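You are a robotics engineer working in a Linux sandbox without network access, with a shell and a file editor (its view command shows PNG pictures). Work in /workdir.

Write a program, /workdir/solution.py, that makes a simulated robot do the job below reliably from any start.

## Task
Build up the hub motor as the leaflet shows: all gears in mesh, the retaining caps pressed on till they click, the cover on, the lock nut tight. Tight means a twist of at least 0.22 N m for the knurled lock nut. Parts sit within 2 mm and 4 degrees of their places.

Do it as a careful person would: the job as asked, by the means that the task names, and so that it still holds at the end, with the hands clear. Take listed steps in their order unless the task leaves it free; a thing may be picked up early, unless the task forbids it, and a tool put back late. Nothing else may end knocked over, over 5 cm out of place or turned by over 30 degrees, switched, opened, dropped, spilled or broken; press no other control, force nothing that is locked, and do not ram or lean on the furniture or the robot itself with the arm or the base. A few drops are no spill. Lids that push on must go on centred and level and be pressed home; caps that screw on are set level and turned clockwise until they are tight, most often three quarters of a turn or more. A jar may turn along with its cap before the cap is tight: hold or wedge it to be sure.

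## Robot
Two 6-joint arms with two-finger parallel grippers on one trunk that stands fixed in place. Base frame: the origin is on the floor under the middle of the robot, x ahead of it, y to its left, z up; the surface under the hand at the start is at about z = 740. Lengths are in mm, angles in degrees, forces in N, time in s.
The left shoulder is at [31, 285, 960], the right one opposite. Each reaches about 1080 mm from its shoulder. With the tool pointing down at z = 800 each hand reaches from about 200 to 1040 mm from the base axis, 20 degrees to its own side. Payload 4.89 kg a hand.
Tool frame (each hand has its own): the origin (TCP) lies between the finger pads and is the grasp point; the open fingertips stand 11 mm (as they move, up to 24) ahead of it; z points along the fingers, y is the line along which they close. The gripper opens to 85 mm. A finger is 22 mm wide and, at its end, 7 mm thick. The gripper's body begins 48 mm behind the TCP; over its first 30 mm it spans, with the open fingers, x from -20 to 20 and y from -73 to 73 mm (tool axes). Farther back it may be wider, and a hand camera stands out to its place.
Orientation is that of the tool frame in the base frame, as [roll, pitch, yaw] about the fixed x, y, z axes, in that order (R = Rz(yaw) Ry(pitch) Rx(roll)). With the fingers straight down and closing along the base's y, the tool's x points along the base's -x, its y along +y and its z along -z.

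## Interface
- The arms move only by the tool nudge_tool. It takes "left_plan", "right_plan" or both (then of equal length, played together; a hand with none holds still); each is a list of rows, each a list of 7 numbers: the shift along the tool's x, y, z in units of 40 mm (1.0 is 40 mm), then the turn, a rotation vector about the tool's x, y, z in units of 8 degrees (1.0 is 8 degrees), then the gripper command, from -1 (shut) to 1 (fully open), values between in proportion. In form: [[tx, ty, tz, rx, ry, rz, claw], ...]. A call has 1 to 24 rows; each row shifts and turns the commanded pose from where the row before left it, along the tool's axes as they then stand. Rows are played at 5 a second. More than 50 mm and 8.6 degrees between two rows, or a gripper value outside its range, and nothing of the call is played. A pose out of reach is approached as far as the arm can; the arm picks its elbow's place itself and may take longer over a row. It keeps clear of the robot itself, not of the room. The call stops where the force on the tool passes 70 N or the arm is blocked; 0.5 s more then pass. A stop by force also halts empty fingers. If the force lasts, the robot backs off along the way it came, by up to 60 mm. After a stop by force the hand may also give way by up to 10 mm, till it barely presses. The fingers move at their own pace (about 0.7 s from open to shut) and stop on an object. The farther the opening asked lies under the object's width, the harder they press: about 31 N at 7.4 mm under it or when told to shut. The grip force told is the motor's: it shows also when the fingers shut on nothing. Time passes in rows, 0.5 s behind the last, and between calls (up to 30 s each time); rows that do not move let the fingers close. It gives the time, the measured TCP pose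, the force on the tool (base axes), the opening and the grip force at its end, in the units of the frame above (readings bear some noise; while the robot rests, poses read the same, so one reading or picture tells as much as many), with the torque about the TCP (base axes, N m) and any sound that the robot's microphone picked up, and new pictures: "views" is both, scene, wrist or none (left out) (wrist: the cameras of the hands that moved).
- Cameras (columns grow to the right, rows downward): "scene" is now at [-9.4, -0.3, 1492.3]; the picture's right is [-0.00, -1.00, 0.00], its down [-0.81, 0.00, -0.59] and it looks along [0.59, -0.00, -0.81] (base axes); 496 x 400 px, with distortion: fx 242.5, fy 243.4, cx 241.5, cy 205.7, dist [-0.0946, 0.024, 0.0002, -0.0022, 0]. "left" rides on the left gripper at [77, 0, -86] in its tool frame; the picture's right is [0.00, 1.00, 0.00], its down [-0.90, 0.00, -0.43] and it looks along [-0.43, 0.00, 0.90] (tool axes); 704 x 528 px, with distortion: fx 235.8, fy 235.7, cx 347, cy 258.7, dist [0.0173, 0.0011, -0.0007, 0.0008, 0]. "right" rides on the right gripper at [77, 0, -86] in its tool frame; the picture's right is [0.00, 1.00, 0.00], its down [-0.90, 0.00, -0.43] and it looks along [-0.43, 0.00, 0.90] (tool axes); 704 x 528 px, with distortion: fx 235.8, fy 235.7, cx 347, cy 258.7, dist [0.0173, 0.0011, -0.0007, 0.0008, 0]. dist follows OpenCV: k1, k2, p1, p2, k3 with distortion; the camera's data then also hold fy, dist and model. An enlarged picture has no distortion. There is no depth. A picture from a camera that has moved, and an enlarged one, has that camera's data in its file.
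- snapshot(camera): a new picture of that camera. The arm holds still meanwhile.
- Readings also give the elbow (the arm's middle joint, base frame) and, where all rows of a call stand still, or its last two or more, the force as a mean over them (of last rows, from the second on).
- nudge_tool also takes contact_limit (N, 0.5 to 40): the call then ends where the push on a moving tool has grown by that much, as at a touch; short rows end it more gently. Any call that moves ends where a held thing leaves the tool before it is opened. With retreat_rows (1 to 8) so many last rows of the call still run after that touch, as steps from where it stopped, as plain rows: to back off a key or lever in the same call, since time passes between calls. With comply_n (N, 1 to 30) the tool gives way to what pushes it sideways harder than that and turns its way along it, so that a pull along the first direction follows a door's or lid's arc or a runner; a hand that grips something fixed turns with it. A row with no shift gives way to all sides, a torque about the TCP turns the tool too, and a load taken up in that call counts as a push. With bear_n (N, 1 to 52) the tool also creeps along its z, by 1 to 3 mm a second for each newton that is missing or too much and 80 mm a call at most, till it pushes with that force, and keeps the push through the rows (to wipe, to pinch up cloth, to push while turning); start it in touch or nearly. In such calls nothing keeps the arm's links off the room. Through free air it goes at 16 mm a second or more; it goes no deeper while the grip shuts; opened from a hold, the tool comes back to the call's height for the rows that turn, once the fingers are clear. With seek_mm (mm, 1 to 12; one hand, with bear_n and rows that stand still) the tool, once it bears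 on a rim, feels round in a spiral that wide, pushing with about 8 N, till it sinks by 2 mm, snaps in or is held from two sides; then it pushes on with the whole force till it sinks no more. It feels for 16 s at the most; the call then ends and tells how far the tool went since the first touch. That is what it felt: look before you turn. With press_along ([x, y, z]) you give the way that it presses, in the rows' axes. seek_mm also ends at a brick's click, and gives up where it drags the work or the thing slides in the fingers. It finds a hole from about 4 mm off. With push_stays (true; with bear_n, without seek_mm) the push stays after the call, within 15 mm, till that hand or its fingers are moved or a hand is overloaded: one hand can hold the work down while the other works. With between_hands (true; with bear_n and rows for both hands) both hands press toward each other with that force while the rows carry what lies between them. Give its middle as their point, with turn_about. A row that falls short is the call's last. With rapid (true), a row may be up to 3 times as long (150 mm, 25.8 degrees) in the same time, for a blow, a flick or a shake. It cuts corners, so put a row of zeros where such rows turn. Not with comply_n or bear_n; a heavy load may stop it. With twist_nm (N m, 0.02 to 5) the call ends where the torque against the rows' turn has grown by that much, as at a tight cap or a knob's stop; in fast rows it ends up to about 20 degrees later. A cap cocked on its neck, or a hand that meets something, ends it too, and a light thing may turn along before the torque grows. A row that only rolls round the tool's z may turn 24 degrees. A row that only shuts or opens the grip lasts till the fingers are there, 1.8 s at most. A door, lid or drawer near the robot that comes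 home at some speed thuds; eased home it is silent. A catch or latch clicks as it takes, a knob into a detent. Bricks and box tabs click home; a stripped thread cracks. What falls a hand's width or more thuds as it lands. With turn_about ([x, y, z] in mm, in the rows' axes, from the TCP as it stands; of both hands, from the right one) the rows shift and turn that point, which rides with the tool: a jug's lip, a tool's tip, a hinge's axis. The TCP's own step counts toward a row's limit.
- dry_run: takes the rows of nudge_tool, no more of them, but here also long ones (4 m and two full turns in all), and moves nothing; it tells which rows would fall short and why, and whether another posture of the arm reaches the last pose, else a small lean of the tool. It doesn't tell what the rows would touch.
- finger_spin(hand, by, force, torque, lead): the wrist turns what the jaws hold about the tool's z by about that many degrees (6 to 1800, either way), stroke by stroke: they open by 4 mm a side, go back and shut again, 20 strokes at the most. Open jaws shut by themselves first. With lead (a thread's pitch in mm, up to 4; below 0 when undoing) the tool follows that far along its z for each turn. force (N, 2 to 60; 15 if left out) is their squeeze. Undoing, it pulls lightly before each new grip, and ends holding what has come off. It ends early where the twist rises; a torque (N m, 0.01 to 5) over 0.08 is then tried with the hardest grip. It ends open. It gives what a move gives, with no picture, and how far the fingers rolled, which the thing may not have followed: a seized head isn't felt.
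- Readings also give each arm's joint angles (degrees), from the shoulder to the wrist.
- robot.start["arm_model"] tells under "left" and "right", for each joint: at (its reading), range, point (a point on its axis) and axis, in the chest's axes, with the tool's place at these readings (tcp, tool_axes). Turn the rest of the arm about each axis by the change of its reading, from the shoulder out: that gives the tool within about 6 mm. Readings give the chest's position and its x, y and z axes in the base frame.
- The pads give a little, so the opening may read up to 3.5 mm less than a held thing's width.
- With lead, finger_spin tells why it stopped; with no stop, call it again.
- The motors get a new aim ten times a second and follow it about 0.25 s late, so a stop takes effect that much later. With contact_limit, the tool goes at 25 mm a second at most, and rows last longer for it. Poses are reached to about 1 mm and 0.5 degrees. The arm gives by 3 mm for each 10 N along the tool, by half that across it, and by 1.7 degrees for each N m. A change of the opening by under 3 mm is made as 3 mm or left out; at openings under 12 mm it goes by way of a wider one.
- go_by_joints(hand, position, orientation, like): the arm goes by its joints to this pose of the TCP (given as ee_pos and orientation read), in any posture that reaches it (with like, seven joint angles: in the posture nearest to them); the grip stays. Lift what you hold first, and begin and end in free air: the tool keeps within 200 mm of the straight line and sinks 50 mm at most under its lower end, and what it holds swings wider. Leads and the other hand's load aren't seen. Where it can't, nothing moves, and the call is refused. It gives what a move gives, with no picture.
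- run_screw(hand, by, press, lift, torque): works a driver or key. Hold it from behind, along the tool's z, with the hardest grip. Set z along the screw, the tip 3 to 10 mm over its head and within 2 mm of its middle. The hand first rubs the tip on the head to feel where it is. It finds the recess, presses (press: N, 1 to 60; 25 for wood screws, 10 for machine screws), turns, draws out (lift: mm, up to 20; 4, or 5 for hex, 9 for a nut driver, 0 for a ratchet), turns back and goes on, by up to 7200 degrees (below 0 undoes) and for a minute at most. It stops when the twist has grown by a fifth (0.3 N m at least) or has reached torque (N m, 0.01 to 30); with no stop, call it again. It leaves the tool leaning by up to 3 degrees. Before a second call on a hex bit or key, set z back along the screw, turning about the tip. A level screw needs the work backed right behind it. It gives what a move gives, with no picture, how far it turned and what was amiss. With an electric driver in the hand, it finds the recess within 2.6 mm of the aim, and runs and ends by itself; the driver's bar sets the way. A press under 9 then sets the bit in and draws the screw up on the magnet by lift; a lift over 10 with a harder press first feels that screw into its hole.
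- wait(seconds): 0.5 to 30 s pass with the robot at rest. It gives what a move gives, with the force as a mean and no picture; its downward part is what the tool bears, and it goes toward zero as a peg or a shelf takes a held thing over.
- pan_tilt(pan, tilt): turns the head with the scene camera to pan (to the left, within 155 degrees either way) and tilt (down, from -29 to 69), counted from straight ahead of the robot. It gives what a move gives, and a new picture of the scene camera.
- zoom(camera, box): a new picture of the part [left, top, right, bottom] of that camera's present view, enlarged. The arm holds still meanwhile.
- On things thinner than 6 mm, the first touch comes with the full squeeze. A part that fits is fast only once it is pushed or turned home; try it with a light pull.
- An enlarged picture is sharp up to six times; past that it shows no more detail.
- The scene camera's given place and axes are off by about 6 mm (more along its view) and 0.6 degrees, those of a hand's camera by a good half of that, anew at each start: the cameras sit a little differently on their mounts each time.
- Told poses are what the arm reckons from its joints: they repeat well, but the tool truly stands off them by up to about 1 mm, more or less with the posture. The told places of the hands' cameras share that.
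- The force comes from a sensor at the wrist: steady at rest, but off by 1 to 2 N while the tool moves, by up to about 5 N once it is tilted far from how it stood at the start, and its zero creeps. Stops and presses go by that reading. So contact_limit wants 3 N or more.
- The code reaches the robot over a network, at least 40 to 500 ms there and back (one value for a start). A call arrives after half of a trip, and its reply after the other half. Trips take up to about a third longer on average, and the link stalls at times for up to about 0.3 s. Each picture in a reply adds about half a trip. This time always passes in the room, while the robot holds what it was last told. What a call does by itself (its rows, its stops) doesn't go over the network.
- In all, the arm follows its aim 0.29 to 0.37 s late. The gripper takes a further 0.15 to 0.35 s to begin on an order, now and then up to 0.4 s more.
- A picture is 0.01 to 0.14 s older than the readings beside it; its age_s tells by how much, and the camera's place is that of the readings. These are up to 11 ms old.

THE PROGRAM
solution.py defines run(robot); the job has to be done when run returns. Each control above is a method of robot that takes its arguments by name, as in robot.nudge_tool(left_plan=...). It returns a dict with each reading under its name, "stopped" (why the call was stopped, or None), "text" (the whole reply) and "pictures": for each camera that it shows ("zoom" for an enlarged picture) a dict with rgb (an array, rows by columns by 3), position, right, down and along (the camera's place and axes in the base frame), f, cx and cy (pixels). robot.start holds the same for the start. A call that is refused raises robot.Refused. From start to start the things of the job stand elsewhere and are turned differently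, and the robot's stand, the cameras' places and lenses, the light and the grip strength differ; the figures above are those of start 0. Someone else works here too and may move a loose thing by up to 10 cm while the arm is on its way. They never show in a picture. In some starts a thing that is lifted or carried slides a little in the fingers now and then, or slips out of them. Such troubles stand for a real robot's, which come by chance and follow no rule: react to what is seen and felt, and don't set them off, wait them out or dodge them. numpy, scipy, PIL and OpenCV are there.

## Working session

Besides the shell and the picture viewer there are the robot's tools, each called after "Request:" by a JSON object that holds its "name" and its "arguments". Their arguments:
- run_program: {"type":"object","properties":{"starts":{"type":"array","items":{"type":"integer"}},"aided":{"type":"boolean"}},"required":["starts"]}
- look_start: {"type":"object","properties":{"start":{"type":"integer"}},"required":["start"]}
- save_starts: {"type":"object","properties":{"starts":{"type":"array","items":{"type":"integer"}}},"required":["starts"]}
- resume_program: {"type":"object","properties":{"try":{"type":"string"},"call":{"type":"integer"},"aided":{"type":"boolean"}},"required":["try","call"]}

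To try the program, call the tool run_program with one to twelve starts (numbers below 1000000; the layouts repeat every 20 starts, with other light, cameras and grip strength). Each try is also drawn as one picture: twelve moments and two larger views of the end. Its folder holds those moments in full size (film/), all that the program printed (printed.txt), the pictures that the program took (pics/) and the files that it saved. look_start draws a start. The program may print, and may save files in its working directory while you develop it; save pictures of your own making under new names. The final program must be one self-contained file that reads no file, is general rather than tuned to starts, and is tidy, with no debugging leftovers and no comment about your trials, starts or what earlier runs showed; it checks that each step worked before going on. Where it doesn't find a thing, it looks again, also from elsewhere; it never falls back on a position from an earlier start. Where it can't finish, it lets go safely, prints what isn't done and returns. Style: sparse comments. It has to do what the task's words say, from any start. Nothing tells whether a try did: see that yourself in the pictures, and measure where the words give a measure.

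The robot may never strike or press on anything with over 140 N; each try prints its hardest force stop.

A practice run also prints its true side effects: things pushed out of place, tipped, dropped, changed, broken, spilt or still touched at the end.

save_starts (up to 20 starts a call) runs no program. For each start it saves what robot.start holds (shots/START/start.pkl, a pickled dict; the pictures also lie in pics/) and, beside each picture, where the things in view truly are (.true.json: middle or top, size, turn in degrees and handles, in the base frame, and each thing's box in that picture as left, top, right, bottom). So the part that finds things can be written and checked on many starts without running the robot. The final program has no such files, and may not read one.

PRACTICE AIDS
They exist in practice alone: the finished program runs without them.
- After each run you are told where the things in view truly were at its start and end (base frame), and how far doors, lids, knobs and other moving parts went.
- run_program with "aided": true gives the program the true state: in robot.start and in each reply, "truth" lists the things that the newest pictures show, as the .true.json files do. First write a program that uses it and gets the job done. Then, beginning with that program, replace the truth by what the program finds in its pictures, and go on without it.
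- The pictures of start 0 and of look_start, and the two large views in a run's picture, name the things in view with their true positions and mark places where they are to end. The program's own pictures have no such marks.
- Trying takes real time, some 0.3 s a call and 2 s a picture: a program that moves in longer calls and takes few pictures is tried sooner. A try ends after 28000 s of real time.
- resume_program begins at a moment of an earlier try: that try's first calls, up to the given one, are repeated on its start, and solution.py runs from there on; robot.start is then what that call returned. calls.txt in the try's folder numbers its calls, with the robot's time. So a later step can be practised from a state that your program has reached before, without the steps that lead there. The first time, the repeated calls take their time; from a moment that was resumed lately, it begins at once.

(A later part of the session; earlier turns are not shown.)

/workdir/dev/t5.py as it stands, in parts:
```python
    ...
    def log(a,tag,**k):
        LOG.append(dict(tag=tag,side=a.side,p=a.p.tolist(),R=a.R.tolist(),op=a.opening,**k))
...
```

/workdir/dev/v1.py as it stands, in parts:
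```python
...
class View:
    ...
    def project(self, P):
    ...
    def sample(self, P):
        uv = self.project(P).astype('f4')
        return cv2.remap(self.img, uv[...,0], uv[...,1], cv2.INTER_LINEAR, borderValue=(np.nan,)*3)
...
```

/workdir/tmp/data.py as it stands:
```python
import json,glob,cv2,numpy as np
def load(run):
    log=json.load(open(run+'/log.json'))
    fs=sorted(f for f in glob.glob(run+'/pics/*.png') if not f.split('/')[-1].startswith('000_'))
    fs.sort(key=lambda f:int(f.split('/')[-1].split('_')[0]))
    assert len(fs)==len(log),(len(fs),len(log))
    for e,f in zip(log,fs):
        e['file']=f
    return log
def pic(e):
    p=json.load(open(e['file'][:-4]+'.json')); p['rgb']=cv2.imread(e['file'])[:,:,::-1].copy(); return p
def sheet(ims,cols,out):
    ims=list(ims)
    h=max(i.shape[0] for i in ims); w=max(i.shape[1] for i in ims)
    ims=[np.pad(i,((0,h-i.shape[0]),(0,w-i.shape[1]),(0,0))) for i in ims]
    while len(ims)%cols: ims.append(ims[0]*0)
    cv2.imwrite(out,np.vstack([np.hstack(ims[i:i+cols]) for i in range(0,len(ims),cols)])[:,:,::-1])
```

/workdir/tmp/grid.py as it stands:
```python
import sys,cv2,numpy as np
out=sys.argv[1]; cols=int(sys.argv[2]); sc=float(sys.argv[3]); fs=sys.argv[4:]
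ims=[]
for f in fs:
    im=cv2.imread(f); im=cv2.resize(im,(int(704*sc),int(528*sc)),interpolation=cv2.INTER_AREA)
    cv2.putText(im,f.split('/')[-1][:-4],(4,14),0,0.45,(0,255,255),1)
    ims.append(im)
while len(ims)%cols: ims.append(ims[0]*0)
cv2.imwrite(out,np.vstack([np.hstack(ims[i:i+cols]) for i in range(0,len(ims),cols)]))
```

```bash
cd /workdir; cat > tmp/det.py <<'EOF'
import sys; sys.path[:0]=['dev','tmp']
from v1 import *; from data import *
import pickle,time
from scipy import ndimage
np.set_printoptions(suppress=True,linewidth=200,precision=2)
TABLE=740
def tones(rgb):
    L=np.log(np.asarray(rgb,'f4')+6)
    return np.stack([L[...,1],L[...,0]-L[...,1],L[...,1]-L[...,2]],-1)
def spot(v,box,hub):
    res=1.25
    X,Y=np.meshgrid(np.arange(box[0],box[1],res),np.arange(box[2],box[3],res),indexing='ij')
    def level(z):
        T=tones(v.sample(np.stack([X,Y,0*X+z],-1))); return T
    T=level(TABLE+13)
    seen=np.isfinite(T[...,0])
    if seen.sum()<2000: return []
    c=T[seen][::7]; c=c[c[:,1]+c[:,2]>np.percentile(c[:,1]+c[:,2],30)]
    wood=np.median(c,0)
    def maps(T):
        lum,rg,gb=np.moveaxis(np.nan_to_num(T-wood,nan=0),-1,0)
        return dict(lum=lum,pale=-(rg+gb)/.42,red=rg/.35,gold=gb/.55,other=np.hypot(rg,gb)/.3)
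    M=maps(T); Hi=maps(level(TABLE+27))
    a=np.arange(12)*np.pi/6
    def ring(m,r):
        return np.stack([np.roll(m,(-int(round(r*np.cos(t)/res)),-int(round(r*np.sin(t)/res))),(0,1)) for t in a])
    def worst(s): return np.partition(s,4,axis=0)[:4].mean(0)
    def top(m): return np.minimum(m,1)
    def bare(r,M=M): return np.clip(np.sort(ring(M['other'],r),0)[8]-.25,0,1)
    lum,pale=M['lum'],M['pale']
    S={}
    S['ring']=worst(top(ring(pale,53.5)))-bare(63)-bare(35)
    S['cover']=worst(top(np.minimum(ring(Hi['pale'],30),ring(Hi['pale'],59)))-np.clip(ring(Hi['pale'],67),0,.4))-bare(76,Hi)*.5
    S['sun']=worst(top(ring(M['gold'],9.5)))-bare(25)-.3*np.clip(ring(M['gold'],18),0,1).mean(0)
    S['bearing']=worst(top(ring(M['red'],7.6)))-bare(20)-np.clip(M['red']-.5,0,1)
    S['cap']=worst(top(np.minimum(ring(pale,9),pale)))*np.clip((np.median(ring(lum,22),0)-ring(lum,5).max(0))/.5,0,1)-bare(22)-.3*np.clip(ring(pale,16),0,1).mean(0)
    S['nut']=worst(top(np.minimum(ring(pale,9.5),ring(pale,12))))-bare(19)-np.clip(ring(pale,2.5).mean(0)-.4,0,1)
    S['planet']=worst(top(ring(pale,14.5)/.55))*np.clip((ring(lum,14)-ring(lum,8.5)).mean(0)/.2,0,1)-bare(29)
    out=[]
    for k,s in S.items():
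        s=cv2.GaussianBlur(s.astype('f4'),(0,0),.8)
        for i,j in zip(*np.nonzero((s==ndimage.maximum_filter(s,25))&(s>.2))):
            out.append((k,np.array([X[i,j],Y[i,j]]),float(s[i,j])))
    return out
NAMES={'ring gear':'ring','sun gear':'sun','ball bearing':'bearing','planet gear':'planet','retaining cap':'cap','side cover':'cover','knurled lock nut':'nut'}
if __name__=='__main__':
  cal=pickle.load(open('tmp/cal.pkl','rb'))
  TP={k:[] for k in NAMES.values()};FP={k:[] for k in NAMES.values()}
  for run in sorted(glob.glob('runs/006_*')):
    for e in load(run):
        if e['tag'] not in('survey','near'): continue
        v=View(pic(e),cal[run,e['side']][0]); p=e['p']; hub=cal[run,e['side']][1]
        t0=time.time()
        box=(p[0]-250,p[0]+280,p[1]-380,p[1]+380) if e['tag']=='survey' else (p[0]-170,p[0]+190,p[1]-220,p[1]+220)
        D=spot(v,box,hub); dt=time.time()-t0
        used=set()
        for t in e['truth']:
            if t['name'] not in NAMES: continue
            k=NAMES[t['name']]; c=np.array(t['centre'])
            m=[(d[2],np.linalg.norm(d[1]-c[:2]),i) for i,d in enumerate(D) if d[0]==k and np.linalg.norm(d[1]-c[:2])<9]
            used|={q[2] for q in m}
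            r=t['size'][0]/2+9
            uv=v.project(c+np.array([[r,0,0],[-r,0,0],[0,r,0],[0,-r,0]]))
            if (uv>0).all() and (uv<[704,500]).all():
                TP[k].append(max(m)[:2] if m else (0,0))
                if not m or max(m)[0]<.45: print('weak',k,c,m[:1],e['file'],(c-hub)[:2])
        for i,d in enumerate(D):
            if i not in used:
                near=[NAMES.get(t['name']) for t in e['truth'] if np.linalg.norm(d[1]-t['centre'][:2])<15]
                FP[d[0]].append((round(d[2],2),near[0] if near else (d[1]-hub[:2]).round().tolist()))
  print(dt)
  for k in TP:
    print(k,len(TP[k]),np.percentile(TP[k],[0,10,50,100],axis=0).T.tolist().__repr__()[:0],np.percentile(TP[k],[0,10,50,100],axis=0).T.ravel(),'FP',len(FP[k]),sorted(FP[k],key=lambda q:-q[0])[:7])
EOF
python3 tmp/det.py
```

```text
weak sun [601. 221. 749.] [] runs/006_start1/pics/056_zoom.png [-54.71 270.76]
weak bearing [ 656. -157.  746.] [] runs/006_start5/pics/007_zoom.png [   0.13 -108.16]
weak sun [617. 190. 749.] [] runs/006_start5/pics/038_zoom.png [-38.87 238.84]
0.13330674171447754
ring 14  [0.88 0.9  0.92 0.96 0.41 0.48 1.1  2.38] FP 0 []
sun 24  [0.   0.72 0.97 0.99 0.   0.2  1.37 4.27] FP 4 [(0.89, 'sun'), (0.57, [60.0, 164.0]), (0.55, 'sun'), (0.22, [-65.0, -65.0])]
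bearing 69  [0.   0.59 0.69 0.95 0.   0.5  1.51 3.08] FP 21 [(0.39, [57.0, 164.0]), (0.38, 'sun'), (0.34, 'sun'), (0.34, 'sun'), (0.33, [-68.0, -67.0]), (0.32, 'sun'), (0.3, 'sun')]
planet 63  [0.87 0.94 0.97 0.99 0.28 0.86 1.56 2.55] FP 324 [(0.79, [110.0, -407.0]), (0.77, [263.0, -426.0]), (0.75, [291.0, 397.0]), (0.7, [297.0, 379.0]), (0.67, [293.0, 389.0]), (0.67, [292.0, 392.0]), (0.67, [89.0, 107.0])]
cap 62  [0.89 0.92 0.96 0.99 0.07 0.96 2.47 5.31] FP 145 [(0.76, [124.0, -11.0]), (0.74, [123.0, 171.0]), (0.69, [87.0, 173.0]), (0.67, [129.0, 9.0]), (0.67, [122.0, 422.0]), (0.66, [126.0, -418.0]), (0.65, [125.0, 432.0])]
cover 13  [0.78 0.8  0.84 0.94 0.6  0.75 1.45 3.01] FP 10 [(0.31, [8.0, -3.0]), (0.29, [6.0, -7.0]), (0.27, [7.0, 1.0]), (0.23, [6.0, 1.0]), (0.23, [3.0, 3.0]), (0.23, [2.0, 2.0]), (0.22, [3.0, 3.0])]
nut 24  [0.77 0.91 0.96 0.99 0.5  0.76 1.07 1.91] FP 20 [(0.29, [235.0, 339.0]), (0.29, [235.0, -31.0]), (0.25, [226.0, 369.0]), (0.24, [133.0, 483.0]), (0.24, [-80.0, -315.0]), (0.23, [-32.0, 157.0]), (0.23, [268.0, -414.0])]
```

```bash
cd /workdir; python3 tmp/grid.py tmp/a.png 3 0.66 runs/006_start1/pics/056_zoom.png runs/006_start5/pics/007_zoom.png runs/006_start5/pics/038_zoom.png; cat runs/006_start1/pics/056_zoom.json runs/006_start5/pics/038_zoom.json; python3 - <<'EOF'
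import sys; sys.path[:0]=['dev','tmp']
from data import *
for r,f in (('runs/006_start1','056'),('runs/006_start5','038')):
    for e in load(r):
        if f in e['file']: print(e['p'],np.round(e['R'],3))
EOF
```

```text
{"position": [589.2, 307.6, 1015.5], "right": [-0.0013, 1.0, -0.0047], "down": [0.9025, 0.0032, 0.4307], "along": [0.4307, -0.0038, -0.9025], "f": 473.6, "cx": 352.5, "cy": 393.6, "age_s": 0.114}{"position": [440.1, 61.2, 1015.6], "right": [0.004, 1.0, -0.0031], "down": [0.9022, -0.0022, 0.4314], "along": [0.4313, -0.0044, -0.9022], "f": 473.6, "cx": 352.5, "cy": 393.6, "age_s": 0.052}[666.3, 307.1, 929.1] [[-1.     0.    -0.   ]
 [ 0.     1.    -0.005]
 [ 0.    -0.005 -1.   ]]
[517.0, 60.2, 929.3] [[-1.     0.004  0.003]
 [ 0.003  1.    -0.005]
 [-0.003 -0.005 -1.   ]]
```

View /workdir/tmp/a.png

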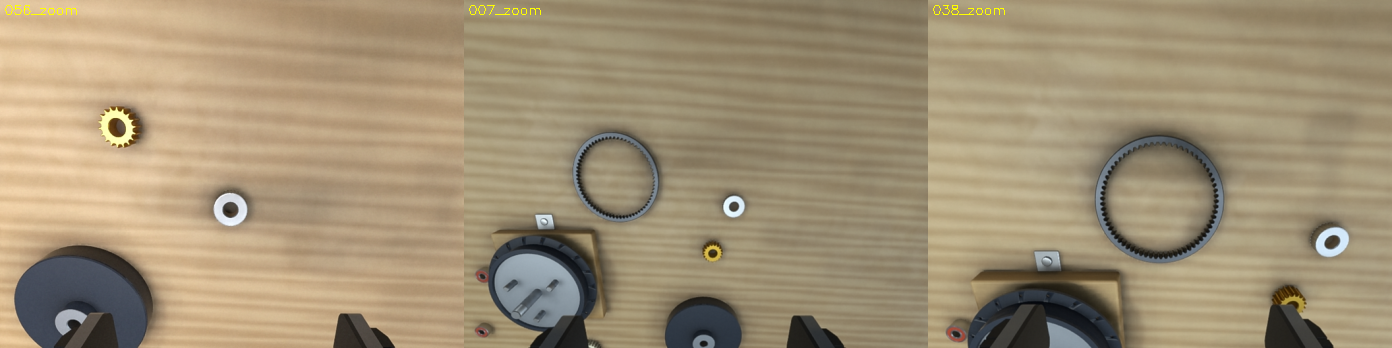

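```bash
cd /workdir; cat > dev/fit0.py <<'EOF'
# radius, depth under the top, tone, sign of its outward step, side seen from the camera (0 all, 1 far, -1 near)
EDGES = {
    'ring': [(56.0, 0.6, 'pale', -1, 1), (55.4, 0, 'pale', -1, -1)],
    'sun': [(7.0, 0, 'lum', 1, 0)],
    'bearing': [(6.0, 0, 'red', 1, 0), (9.3, 0, 'red', -1, 0)],
    'planet': [(11.9, 0, 'lum', 1, 0)],
    'cap': [(12.8, 1.0, 'lum', 1, 1), (12.9, 8.7, 'lum', 1, -1)],
    'cover': [(7.0, 0, 'lum', 1, 0), (17.3, 0, 'lum', -1, 0)],
    'nut': [(7.2, 0, 'lum', 1, 0), (14.2, 0, 'pale', -1, 0)],
}
def tone(rgb, name):
    r, g, b = np.moveaxis(np.log(rgb + 10), -1, 0)
    return {'lum': (r + g + b) / 3, 'pale': b - r, 'red': r - g}[name]

def circle(n):
    a = np.arange(n) * 2 * np.pi / n
    return np.c_[np.cos(a), np.sin(a), np.zeros(n)]

def arc(view, centre, side, n):
    u = circle(n)
    away = (centre - view.pos)[:2]
    return u[side * (u[:, :2] @ away) >= 0.15 * abs(side) * np.linalg.norm(away)]

def locate(view, edges, centre, reach, res=0.25):
    m = int(reach / res)
    score = np.zeros((2 * m + 1, 2 * m + 1))
    for r, depth, name, sign, side in edges:
        h = m + int(r / res) + 4
        g = np.arange(-h, h + 1) * res
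        P = centre + np.stack(np.broadcast_arrays(g[:, None], g[None, :], -depth), -1)
        T = tone(view.sample(P), name)
        gx, gy = (np.nan_to_num(d) for d in np.gradient(cv2.GaussianBlur(T, (0, 0), 1.0)))
        for u in arc(view, centre, side, 72):
            i, j = h - m + np.round(u[:2] * r / res).astype(int)
            w = np.s_[i:i + 2 * m + 1, j:j + 2 * m + 1]
            score += np.tanh(sign * (gx[w] * u[0] + gy[w] * u[1]) / 0.04) - 0.5*np.tanh(abs(gx[w] * u[1] - gy[w] * u[0]) / 0.04)
    i, j = np.unravel_index(score.argmax(), score.shape)
    return centre + [(i - m) * res, (j - m) * res, 0]

def edge_pixels(view, edge, centre, R, reach):
    r, depth, name, sign, side = edge
    u = arc(view, centre, side, 96) @ R.T
    step = reach / 10
    s = r + np.arange(-12, 13) * step
    c = centre - depth * R[:, 2]
    t = np.cross(R[:, 2], u)
    T = np.mean([tone(view.sample(c + k * t[:, None] + u[:, None] * s[:, None]), name) for k in (-.25, 0, .25)], 0)
    g = np.nan_to_num(sign * (T[:, 2:] - T[:, :-2]) / (2 * step))
    k = 1 + g[:, 1:-1].argmax(1)
    lo, mid, hi = (g[np.arange(len(k)), k + d] for d in (-1, 0, 1))
    ok = (mid > 0.06) & (mid >= lo) & (mid >= hi)
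    s = s[k + 1] + step * np.clip((lo - hi) / (2 * np.minimum(lo - 2 * mid + hi, -1e-6)), -1, 1)
    return view.project(c + u * s[:, None])[ok], len(u)

def radii(view, uv, c, n):
    d = np.c_[(uv - view.c) / view.f, np.ones(len(uv))] @ view.axes.T
    return np.linalg.norm(view.pos + d * (((c - view.pos) @ n) / (d @ n))[:, None] - c, axis=1)

def fit(view, edges, centre, reach, loose_z=0.01, loose_tilt=0.01):
    c0 = locate(view, edges, np.array(centre, float), reach, 0.5 if edges[0][0] > 30 else 0.25)
    x = np.r_[c0, 0, 0]
    frame = lambda x: Rot.from_rotvec([x[3], x[4], 0], degrees=True).as_matrix()
    for window in (0.8, 0.5, 0.4):
        found = [edge_pixels(view, e, x[:3], frame(x), window) for e in edges]
        def misfit(x):
            n = frame(x)[:, 2]
            return np.concatenate([radii(view, uv, x[:3] - e[1] * n, n) - e[0] for e, (uv, _) in zip(edges, found)] +
                                  [0.2 * np.r_[(x[2] - c0[2]) / loose_z, x[3:] / loose_tilt]])
        s = least_squares(misfit, x, loss='soft_l1', f_scale=0.07)
        x = s.x
    return x, (abs(s.fun[:-3]) < 0.15).sum() / sum(n for _, n in found), found
EOF
cat > tmp/fine.py <<'EOF'
import sys; sys.path[:0]=['dev','tmp']
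from v1 import *; from data import *
from det import NAMES
import pickle
exec(open('dev/fit0.py').read())
np.set_printoptions(suppress=True,linewidth=200,precision=2)
cal=pickle.load(open('tmp/cal.pkl','rb'))
rows=[]
for run in sorted(glob.glob('runs/006_*')):
    for e in load(run):
        if e['tag']!='part': continue
        k=NAMES[e['name']]
        v=View(pic(e),cal[run,e['side']][0]); t=np.array(e['top'])
        x,q,found=fit(v,EDGES[k],t,6)
        rr=[np.median(radii(v,uv,x[:3]-[0,0,E[1]],np.array([0,0,1.]))) if len(uv) else 0 for E,(uv,_) in zip(EDGES[k],found)]
        x2,q2,_=fit(v,EDGES[k],t,6,3,5)
        rows.append((k,run[9:],str((x[:2]-t[:2]))+' %.2f '%q+str(np.array(rr))+'   free '+str(x2-np.r_[t,0,0])+' %.2f'%q2))
for r in sorted(rows): print(*r)
EOF
python3 tmp/fine.py
```

```text
bearing start0 [ 0.71 -0.57] 0.68 [6.08 9.12]   free [ 2.01 -0.55 -2.69 -0.9  -1.04] 0.73
bearing start1 [ 0.51 -1.16] 0.78 [6.1  9.18]   free [ 1.36 -1.15 -1.45 -0.03 -0.91] 0.81
bearing start16 [ 1.44 -0.32] 0.91 [6.09 9.24]   free [ 1.95 -0.32 -0.87 -0.56 -1.02] 0.95
bearing start2 [-5.   -0.75] 0.00 [0 0]   free [-5.   -0.75  0.    0.    0.  ] 0.00
bearing start5 [-1.81  0.58] 0.74 [6.05 9.15]   free [-0.83  0.58 -1.79 -0.38 -0.85] 0.83
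bearing start9 [ 5.  -5.5] 0.00 [0 0]   free [ 5.  -5.5  0.   0.   0. ] 0.00
cap start0 [ 1.75 -0.15] 0.94 [12.8  12.92]   free [ 1.68 -0.18 -0.15  0.28 -1.52] 0.92
cap start0 [ 2.   -0.42] 0.87 [12.86 12.95]   free [ 1.71 -0.49  0.32  0.55 -1.24] 0.98
cap start0 [1.92 0.29] 0.91 [12.86 12.95]   free [ 1.71  0.27  0.1   0.2  -1.65] 0.92
cap start1 [ 0.31 -1.01] 0.91 [12.83 12.96]   free [ 0.04 -1.02  0.29  0.05 -1.43] 0.93
cap start1 [ 0.54 -0.4 ] 0.80 [12.89 12.97]   free [ 0.23 -0.47  0.28  0.59 -1.82] 0.97
cap start1 [-0.05 -0.29] 0.79 [12.89 12.96]   free [-0.3  -0.38  0.01  0.77 -2.58] 0.91
cap start16 [0.77 0.18] 0.52 [12.94 13.04]   free [ 0.14  0.32  0.58 -1.18 -2.98] 0.91
cap start16 [1.27 0.53] 0.56 [12.95 13.01]   free [ 0.67  0.63  0.72 -0.84 -2.05] 0.92
cap start16 [1.38 0.35] 0.47 [12.97 13.04]   free [ 0.65  0.29  1.02  0.69 -1.89] 0.90
cap start2 [-0.37 -0.42] 0.55 [12.98 13.02]   free [-1.01 -0.5   0.86  0.45 -1.79] 0.95
cap start2 [-0.53  0.03] 0.90 [12.86 12.97]   free [-0.89  0.03  0.4  -0.03 -1.78] 0.95
cap start2 [-0.55 -0.15] 0.73 [12.93 13.  ]   free [-0.93 -0.18  0.21  0.27 -2.72] 0.90
cap start5 [ 4.44 -6.17] 0.10 [12.91 12.91]   free [-2.02 -4.99 14.25  6.    5.49] 0.12
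cap start5 [-0.66  0.65] 0.88 [12.86 12.95]   free [-0.87  0.58 -0.    0.71 -2.19] 0.94
cap start5 [-0.75  1.11] 0.79 [12.89 12.98]   free [-1.11  1.02  0.4   0.82 -1.57] 0.97
cap start9 [ 0.5  -0.55] 0.88 [12.83 12.94]   free [ 0.21 -0.56  0.23  0.07 -1.86] 0.94
cap start9 [ 0.65 -0.92] 0.78 [12.87 12.97]   free [ 0.36 -0.92  0.19 -0.1  -2.05] 0.95
cap start9 [ 0.66 -0.72] 0.91 [12.82 12.94]   free [ 0.6  -0.72 -0.2   0.06 -1.8 ] 0.95
cover start0 [-0.47  0.38] 0.19 [ 6.72 17.47]   free [-1.82  0.18  3.68 -0.31 -0.06] 0.55
cover start1 [ 0.14 -0.09] 0.54 [ 6.93 17.47]   free [-1.05 -0.04  1.9   0.15 -0.75] 0.70
cover start16 [ 0.56 -1.32] 0.47 [ 6.98 17.45]   free [-1.46 -1.27  3.65 -0.2   1.07] 0.66
cover start2 [ 1.22 -0.16] 0.26 [ 6.74 17.43]   free [-0.68 -0.2   2.94 -0.31 -0.43] 0.50
cover start5 [-0.01  0.74] 0.45 [ 6.92 17.43]   free [-1.49  0.8   2.55 -0.37 -0.01] 0.60
cover start9 [-0.74 -0.39] 0.58 [ 7.   17.47]   free [-2.29 -0.39  2.72  0.19  0.11] 0.67
nut start0 [0.73 0.17] 0.29 [ 7.13 14.51]   free [-2.51  0.37  5.07 -1.72 -0.36] 0.45
nut start1 [0.04 0.55] 0.41 [ 7.16 14.42]   free [-2.74  0.69  4.07 -0.52 -0.85] 0.59
nut start16 [ 1.2  -2.67] 0.27 [ 7.19 14.2 ]   free [ 1.62 -2.56 -1.21 -1.93 -5.46] 0.42
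nut start2 [ 1.54 -0.98] 0.45 [ 7.18 14.55]   free [-1.43 -0.87  4.56 -0.26 -0.54] 0.56
nut start5 [0.88 1.02] 0.48 [ 7.17 14.52]   free [-2.07  1.08  4.53  0.19 -1.29] 0.57
nut start9 [ 0.48 -0.35] 0.39 [ 7.21 14.63]   free [-2.68 -0.42  5.27  0.16  0.22] 0.40
planet start0 [ 0.65 -0.19] 0.42 [11.88]   free [ 6.81 -0.29 -9.15  0.06  0.36] 1.00
planet start1 [ 1.15 -1.1 ] 0.64 [11.85]   free [ 4.97 -1.14 -7.84  2.24 -6.38] 0.70
planet start16 [1.55 0.18] 0.57 [11.93]   free [ 4.87  0.13 -5.83 -0.06 -5.9 ] 0.71
planet start2 [0.15 0.49] 0.64 [11.94]   free [ 2.9   0.61 -4.81  0.16 -5.07] 0.68
planet start5 [-0.19  0.47] 0.65 [11.89]   free [ 1.72  0.6  -3.74  5.11 -1.59] 0.69
planet start9 [ 1.01 -0.67] 0.67 [11.88]   free [ 4.77 -0.56 -6.39 -1.56 -5.26] 0.70
ring start0 [-0.6   0.06] 0.63 [56.1  55.53]   free [-0.75  0.04  0.94  0.09  0.21] 0.95
ring start1 [0.   0.65] 0.74 [56.13 55.5 ]   free [-0.11  0.68  0.21 -0.06 -0.21] 0.93
ring start16 [ 0.08 -1.23] 0.71 [56.1  55.53]   free [-0.07 -1.26  0.7   0.05  0.19] 0.97
ring start2 [ 0.01 -0.65] 0.67 [56.09 55.51]   free [-0.14 -0.61  0.63 -0.09  0.31] 0.91
ring start5 [-0.3   0.61] 0.77 [56.1 55.5]   free [-0.42  0.59  0.35  0.06 -0.03] 0.95
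ring start9 [-0.7  -0.77] 0.83 [56.06 55.51]   free [-0.81 -0.81  0.22  0.05 -0.01] 0.93
sun start0 [ 1.22 -0.12] 0.86 [7.02]   free [ 4.4   0.09 -5.94  8.59 -0.22] 0.75
sun start1 [-0.61  0.12] 1.00 [6.93]   free [ 0.05  0.1  -1.15 -0.05  0.23] 1.00
sun start16 [-2.86  4.73] 0.41 [7.01]   free [-1.51  4.83 -2.48  0.91 -3.82] 0.54
sun start2 [ 0.85 -0.53] 0.90 [6.96]   free [ 3.84 -0.16 -6.89  9.33  1.81] 0.75
sun start5 [0.32 0.88] 0.89 [6.97]   free [ 4.57  1.31 -8.18  8.56 -2.51] 0.75
sun start9 [-0.63 -1.03] 0.82 [7.01]   free [-0.69 -1.03  0.11  0.22 -0.01] 0.82
```

```bash
cd /workdir; cat > dev/fit0.py <<'EOF'
from collections import namedtuple
Edge = namedtuple('Edge', 'r depth tone sign way side')
# way: +1 the face lies inside (search outward), -1 outside, 0 take the strongest
EDGES = {
    'ring': [Edge(56.1, 0.6, 'pale', -1, 0, 1), Edge(55.5, 0, 'pale', -1, 0, -1)],
    'sun': [Edge(7.0, 0, 'lum', 1, -1, 0)],
    'bearing': [Edge(6.08, 0, 'red', 1, 0, 0), Edge(9.2, 0, 'red', -1, 0, 0)],
    'planet': [Edge(11.9, 0, 'lum', 1, -1, 0)],
    'cap': [Edge(12.9, 1.4, 'lum', 1, 0, 1), Edge(13.0, 8.5, 'lum', 1, 0, -1)],
    'cover': [Edge(7.0, 0, 'lum', 1, -1, 0), Edge(17.45, 0, 'lum', -1, 0, 0)],
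    'nut': [Edge(7.2, 0, 'lum', 1, -1, 0), Edge(14.2, 0, 'pale', -1, 1, 0)],
}
Teeth = namedtuple('Teeth', 'n face root mid way')
TEETH = {'ring': Teeth(66, 53.3, 51.4, 50.3, -1), 'sun': Teeth(18, 9.5, 11.6, 12.7, 1), 'planet': Teeth(24, 14.2, 16.1, 17.1, 1)}
def tone(rgb, name):
    r, g, b = np.moveaxis(np.log(rgb + 10), -1, 0)
    return {'lum': (r + g + b) / 3, 'pale': b - r, 'red': r - g}[name]

def rays(a):
    return np.c_[np.cos(a), np.sin(a), np.zeros(len(a))]
def circle(n):
    return rays(np.arange(n) * 2 * np.pi / n)

def arc(view, centre, side, n):
    u = circle(n)
    away = (centre - view.pos)[:2]
    return u[side * (u[:, :2] @ away) >= 0.15 * abs(side) * np.linalg.norm(away)]

def locate(view, edges, centre, reach, res=0.25):
    m = int(reach / res)
    score = np.zeros((2 * m + 1, 2 * m + 1))
    for e in edges:
        h = m + int(e.r / res) + 4
        g = np.arange(-h, h + 1) * res
        P = centre + np.stack(np.broadcast_arrays(g[:, None], g[None, :], -e.depth), -1)
        T = tone(view.sample(P), e.tone)
        gx, gy = (np.nan_to_num(d) for d in np.gradient(cv2.GaussianBlur(T, (0, 0), 1.0)))
        for u in arc(view, centre, e.side, 72):
            i, j = h - m + np.round(u[:2] * e.r / res).astype(int)
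            w = np.s_[i:i + 2 * m + 1, j:j + 2 * m + 1]
            score += np.tanh(e.sign * (gx[w] * u[0] + gy[w] * u[1]) / 0.02) - 0.5*np.tanh(abs(gx[w] * u[1] - gy[w] * u[0]) / 0.02)
    i, j = np.unravel_index(score.argmax(), score.shape)
    return centre + [(i - m) * res, (j - m) * res, 0]

def edge_pixels(view, e, centre, R, u, reach):
    u = u @ R.T
    step = 0.06 * (e.way or 1) * (2 if e.r > 30 else 1)
    m = int(reach / abs(step)) + 3
    s = e.r + np.arange(-m, m + 1) * step
    c = centre - e.depth * R[:, 2]
    t = np.cross(R[:, 2], u)
    I = np.mean([view.sample(c + k * t[:, None] + u[:, None] * s[:, None]) for k in np.linspace(-.35, .35, 5)], 0)
    T = np.log(I + 10) if e.way else tone(I, e.tone)
    g = np.nan_to_num((T[:, 4:] - T[:, :-4]) / (4 * step))
    g = np.sqrt((g ** 2).mean(2)) if e.way else e.sign * g
    lo, mid, hi = g[:, :-2], g[:, 1:-1], g[:, 2:]
    peak = (mid >= lo) & (mid > hi) & (mid > np.maximum(0.15 if e.way else 0.08, 0.15 * g.max(1, keepdims=True)))
    k = (peak if e.way else peak * mid).argmax(1)
    lo, mid, hi = (a[np.arange(len(k)), k] for a in (lo, mid, hi))
    s = s[k + 3] + step * np.clip((lo - hi) / (2 * np.minimum(lo - 2 * mid + hi, -1e-6)), -1, 1)
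    return view.project(c + u * s[:, None])[peak.any(1)]

def radii(view, uv, c, n):
    d = np.c_[(uv - view.c) / view.f, np.ones(len(uv))] @ view.axes.T
    return np.linalg.norm(view.pos + d * (((c - view.pos) @ n) / (d @ n))[:, None] - c, axis=1)

def tooth_phase(view, t, centre, R):
    a = np.arange(t.n * 12) * 2 * np.pi / (t.n * 12)
    u = rays(a) @ R.T
    ring = lambda r: np.log(view.sample(centre + u[:, None] * (r + np.linspace(-.4, .4, 5))[:, None]).mean(1) + 10)
    like = np.nan_to_num(np.exp(-((ring(t.mid) - ring(t.face)) ** 2).sum(1) / 0.03))
    z = (like * np.exp(1j * t.n * a)).mean()
    return np.degrees(np.angle(z)) / t.n, abs(z)

def fit(view, kind, centre, reach, loose_z=0.01, loose_tilt=0.01):
    edges=EDGES[kind]; teeth=TEETH.get(kind)
    c0 = locate(view, edges, np.array(centre, float), reach, 0.5 if kind=='ring' else 0.25)
    x = np.r_[c0, 0, 0]
    frame = lambda x: Rot.from_rotvec([x[3], x[4], 0], degrees=True).as_matrix()
    phase=(0,0)
    for window in (1.3, 0.9, 0.5):
        marks = [(e, arc(view, x[:3], e.side, 96)) for e in edges]
        if teeth:
            phase = tooth_phase(view, teeth, x[:3], frame(x))
            if window<1: marks.append((Edge(teeth.root, 0, 'lum', 0, teeth.way, 0), rays(np.radians(phase[0] + (np.arange(teeth.n) + .5) * 360 / teeth.n)).repeat(48//teeth.n+1,0)))
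        found = [(e,edge_pixels(view, e, x[:3], frame(x), u, window)) for e, u in marks]
        def misfit(x):
            n = frame(x)[:, 2]
            return np.concatenate([radii(view, uv, x[:3] - e.depth * n, n) - e.r for e, uv in found] +
                                  [0.2 * np.r_[(x[2] - c0[2]) / loose_z, x[3:] / loose_tilt]])
        s = least_squares(misfit, x, loss='soft_l1', f_scale=0.07)
        x = s.x
    return x, (abs(s.fun[:-3]) < 0.15).sum() / sum(len(u) for _, u in marks), found, phase
EOF
cat > tmp/fine.py <<'EOF'
import sys; sys.path[:0]=['dev','tmp']
from v1 import *; from data import *
from det import NAMES
import pickle
exec(open('dev/fit0.py').read())
np.set_printoptions(suppress=True,linewidth=200,precision=2)
cal=pickle.load(open('tmp/cal.pkl','rb'))
rows=[];ims=[]
for run in sorted(glob.glob('runs/006_*')):
    seen=set()
    for e in load(run):
        if e['tag']!='part' or e['name'] in seen: continue
        k=NAMES[e['name']]; seen.add(e['name'])
        v=View(pic(e),cal[run,e['side']][0]); t=np.array(e['top'])
        x,q,found,ph=fit(v,k,t,6)
        rr=[np.median(radii(v,uv,x[:3]-[0,0,E.depth],np.array([0,0,1.]))) if len(uv) else 0 for E,uv in found]
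        x2,q2,found,_=fit(v,k,t,6,3,5)
        P=360/TEETH[k].n if k in TEETH else 1
        rows.append((k,run[9:],str((x[:2]-t[:2]))+' %.2f '%q+str(np.array(rr))+'   free '+str(x2-np.r_[t,0,0])+' %.2f'%q2, '%.1f %.2f'%((ph[0]-e['yaw']+P/2)%P-P/2,ph[1]) if k in TEETH else ''))
        if k in('sun','planet','nut','cover'):
            im=v.rgb.copy()
            for E,uv in found:
                for p in uv: im[int(round(p[1])),int(round(p[0]))]=(0,255,0)
            c=v.project(x[:3]).astype(int); h=115 if k!='cover' else 77
            ims.append((k,cv2.resize(im[max(0,c[1]-h):c[1]+h,c[0]-h:c[0]+h],(230,230))))
for r in sorted(rows): print(*r)
ims.sort(key=lambda t:t[0]); sheet([i[1] for i in ims],6,'tmp/a.png')
EOF
python3 tmp/fine.py
```

```text
bearing start0 [ 0.71 -0.57] 0.94 [6.07 9.13]   free [ 1.48 -0.57 -1.57 -0.51 -0.77] 0.97 
bearing start1 [ 0.51 -1.16] 1.00 [6.08 9.18]   free [ 0.86 -1.15 -0.58 -0.1  -0.68] 1.00 
bearing start16 [ 1.44 -0.31] 0.93 [6.08 9.26]   free [ 1.47 -0.31 -0.05 -0.37 -0.73] 0.96 
bearing start2 [-5.   -0.75] 0.00 [0 0]   free [-5.   -0.75  0.    0.    0.  ] 0.00 
bearing start5 [-1.82  0.59] 1.00 [6.05 9.16]   free [-1.23  0.58 -1.04 -0.23 -0.64] 0.98 
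bearing start9 [ 5.  -5.5] 0.00 [0 0]   free [ 5.  -5.5  0.   0.   0. ] 0.00 
cap start0 [ 2.05 -0.43] 0.74 [13.03 13.07]   free [ 1.65 -0.45  0.27  0.16 -2.89] 0.98 
cap start1 [ 0.6  -0.41] 0.70 [13.07 13.09]   free [ 0.16 -0.46  0.17  0.47 -3.78] 0.97 
cap start16 [1.42 0.36] 0.42 [13.17 13.14]   free [ 0.57  0.28  1.05  0.74 -3.29] 0.90 
cap start2 [-0.5  -0.14] 0.64 [13.09 13.12]   free [-1.02 -0.17  0.25  0.16 -4.03] 0.91 
cap start5 [-0.61  0.62] 0.71 [13.03 13.07]   free [-0.95  0.59 -0.04  0.51 -3.85] 0.94 
cap start9 [ 0.55 -0.54] 0.79 [12.98 13.05]   free [ 0.16 -0.56  0.13  0.11 -3.52] 0.95 
cover start0 [ 0.27 -0.01] 0.44 [ 7.01 17.53]   free [-1.15  0.13  2.3  -0.29 -0.02] 0.61 
cover start1 [ 0.01 -0.09] 0.62 [ 7.04 17.52]   free [-0.4  -0.08  0.65  0.16 -0.33] 0.72 
cover start16 [ 0.4 -1.3] 0.52 [ 7.03 17.64]   free [-0.77 -1.3   2.3  -0.08  1.37] 0.64 
cover start2 [ 0.95 -0.21] 0.33 [ 6.9  17.67]   free [ 0.04 -0.22  1.58  0.08 -0.16] 0.52 
cover start5 [-0.18  0.74] 0.49 [ 7.01 17.56]   free [-0.85  0.77  1.28 -0.01  0.53] 0.64 
cover start9 [-0.86 -0.37] 0.58 [ 7.07 17.56]   free [-1.65 -0.41  1.56  0.59  0.75] 0.68 
nut start0 [ 0.63 -0.01] 0.66 [ 7.21 14.05]   free [ 0.98 -0.03 -0.57 -0.08  0.56] 0.82 
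nut start1 [-0.13  0.6 ] 0.56 [ 7.14 13.98]   free [ 1.2   0.55 -2.15 -0.58  0.4 ] 0.82 
nut start16 [ 1.48 -1.85] 0.65 [ 7.23 14.13]   free [ 0.63 -1.83  1.54  1.56  0.43] 0.46 
nut start2 [ 1.44 -0.98] 0.56 [ 7.17 14.01]   free [ 2.27 -0.99 -1.4   0.16  0.2 ] 0.86 
nut start5 [0.73 1.1 ] 0.54 [ 7.16 14.01]   free [ 1.59  1.06 -1.48  0.09  0.41] 0.82 
nut start9 [ 0.5  -0.36] 0.52 [ 7.22 14.01]   free [ 0.01 -0.36  0.87 -2.17  1.36] 0.69 
planet start0 [ 1.94 -0.31] 0.55 [12.07 16.11]   free [ 1.58 -0.33 -0.49 -0.27  4.46] 0.58 -0.5 0.16
planet start1 [ 0.86 -1.09] 0.46 [12.07 16.2 ]   free [ 0.14 -1.14  1.36 -0.22 -0.19] 0.89 -0.1 0.16
planet start16 [1.28 0.02] 0.42 [12.03 16.24]   free [ 0.28  0.21  1.62  0.7  -0.39] 0.81 -0.3 0.17
planet start2 [0.02 0.57] 0.50 [12.02 16.24]   free [-1.12  0.47  1.85 -0.45  0.82] 0.79 -0.7 0.14
planet start5 [-0.49  0.41] 0.43 [12.12 16.16]   free [-1.05  0.41  0.98  0.28 -0.25] 0.89 -0.2 0.18
planet start9 [ 0.78 -0.7 ] 0.49 [12.06 16.16]   free [-0.04 -0.7   1.3   0.08  0.17] 0.86 -0.4 0.17
ring start0 [-0.42  0.05] 0.61 [56.13 55.64 51.45]   free [-0.55  0.06  0.84  0.    0.44] 0.72 -0.1 0.06
ring start1 [0.17 0.66] 0.73 [56.08 55.59 51.41]   free [ 0.11  0.67  0.13 -0.02 -0.  ] 0.69 -0.1 0.08
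ring start16 [ 0.25 -1.21] 0.65 [56.13 55.63 51.44]   free [ 0.11 -1.21  0.69 -0.05  0.48] 0.70 -0.2 0.06
ring start2 [ 0.15 -0.64] 0.56 [56.08 55.61 51.3 ]   free [ 0.09 -0.58  0.4  -0.25  0.34] 0.58 0.6 0.05
ring start5 [-0.18  0.6 ] 0.67 [56.06 55.6  51.38]   free [-0.21  0.58  0.21  0.05  0.17] 0.64 0.3 0.08
ring start9 [-0.65 -0.78] 0.73 [56.02 55.51 51.44]   free [-0.64 -0.78  0.22  0.03  0.3 ] 0.72 0.1 0.08
sun start0 [ 1.2  -0.12] 0.98 [ 7.03 11.67]   free [ 0.62 -0.08  0.99  0.08  0.66] 0.97 -0.3 0.13
sun start1 [-0.63  0.13] 1.00 [ 6.94 11.58]   free [-0.42  0.13 -0.35 -0.06  0.47] 1.00 -0.4 0.12
sun start16 [-3.04  4.66] 0.25 [ 7.17 11.43]   free [-15.15   3.42  21.96  -3.29   7.89] 0.32 5.6 0.01
sun start2 [ 0.82 -0.53] 0.91 [ 6.97 11.6 ]   free [ 0.7  -0.53  0.25 -0.11  1.1 ] 0.97 0.3 0.11
sun start5 [0.3  0.89] 0.99 [ 6.98 11.59]   free [0.28 0.89 0.05 0.07 0.58] 0.99 -0.1 0.09
sun start9 [-0.64 -1.03] 0.99 [ 7.02 11.6 ]   free [-0.79 -1.04  0.28  0.03  0.29] 0.99 -0.4 0.12
```

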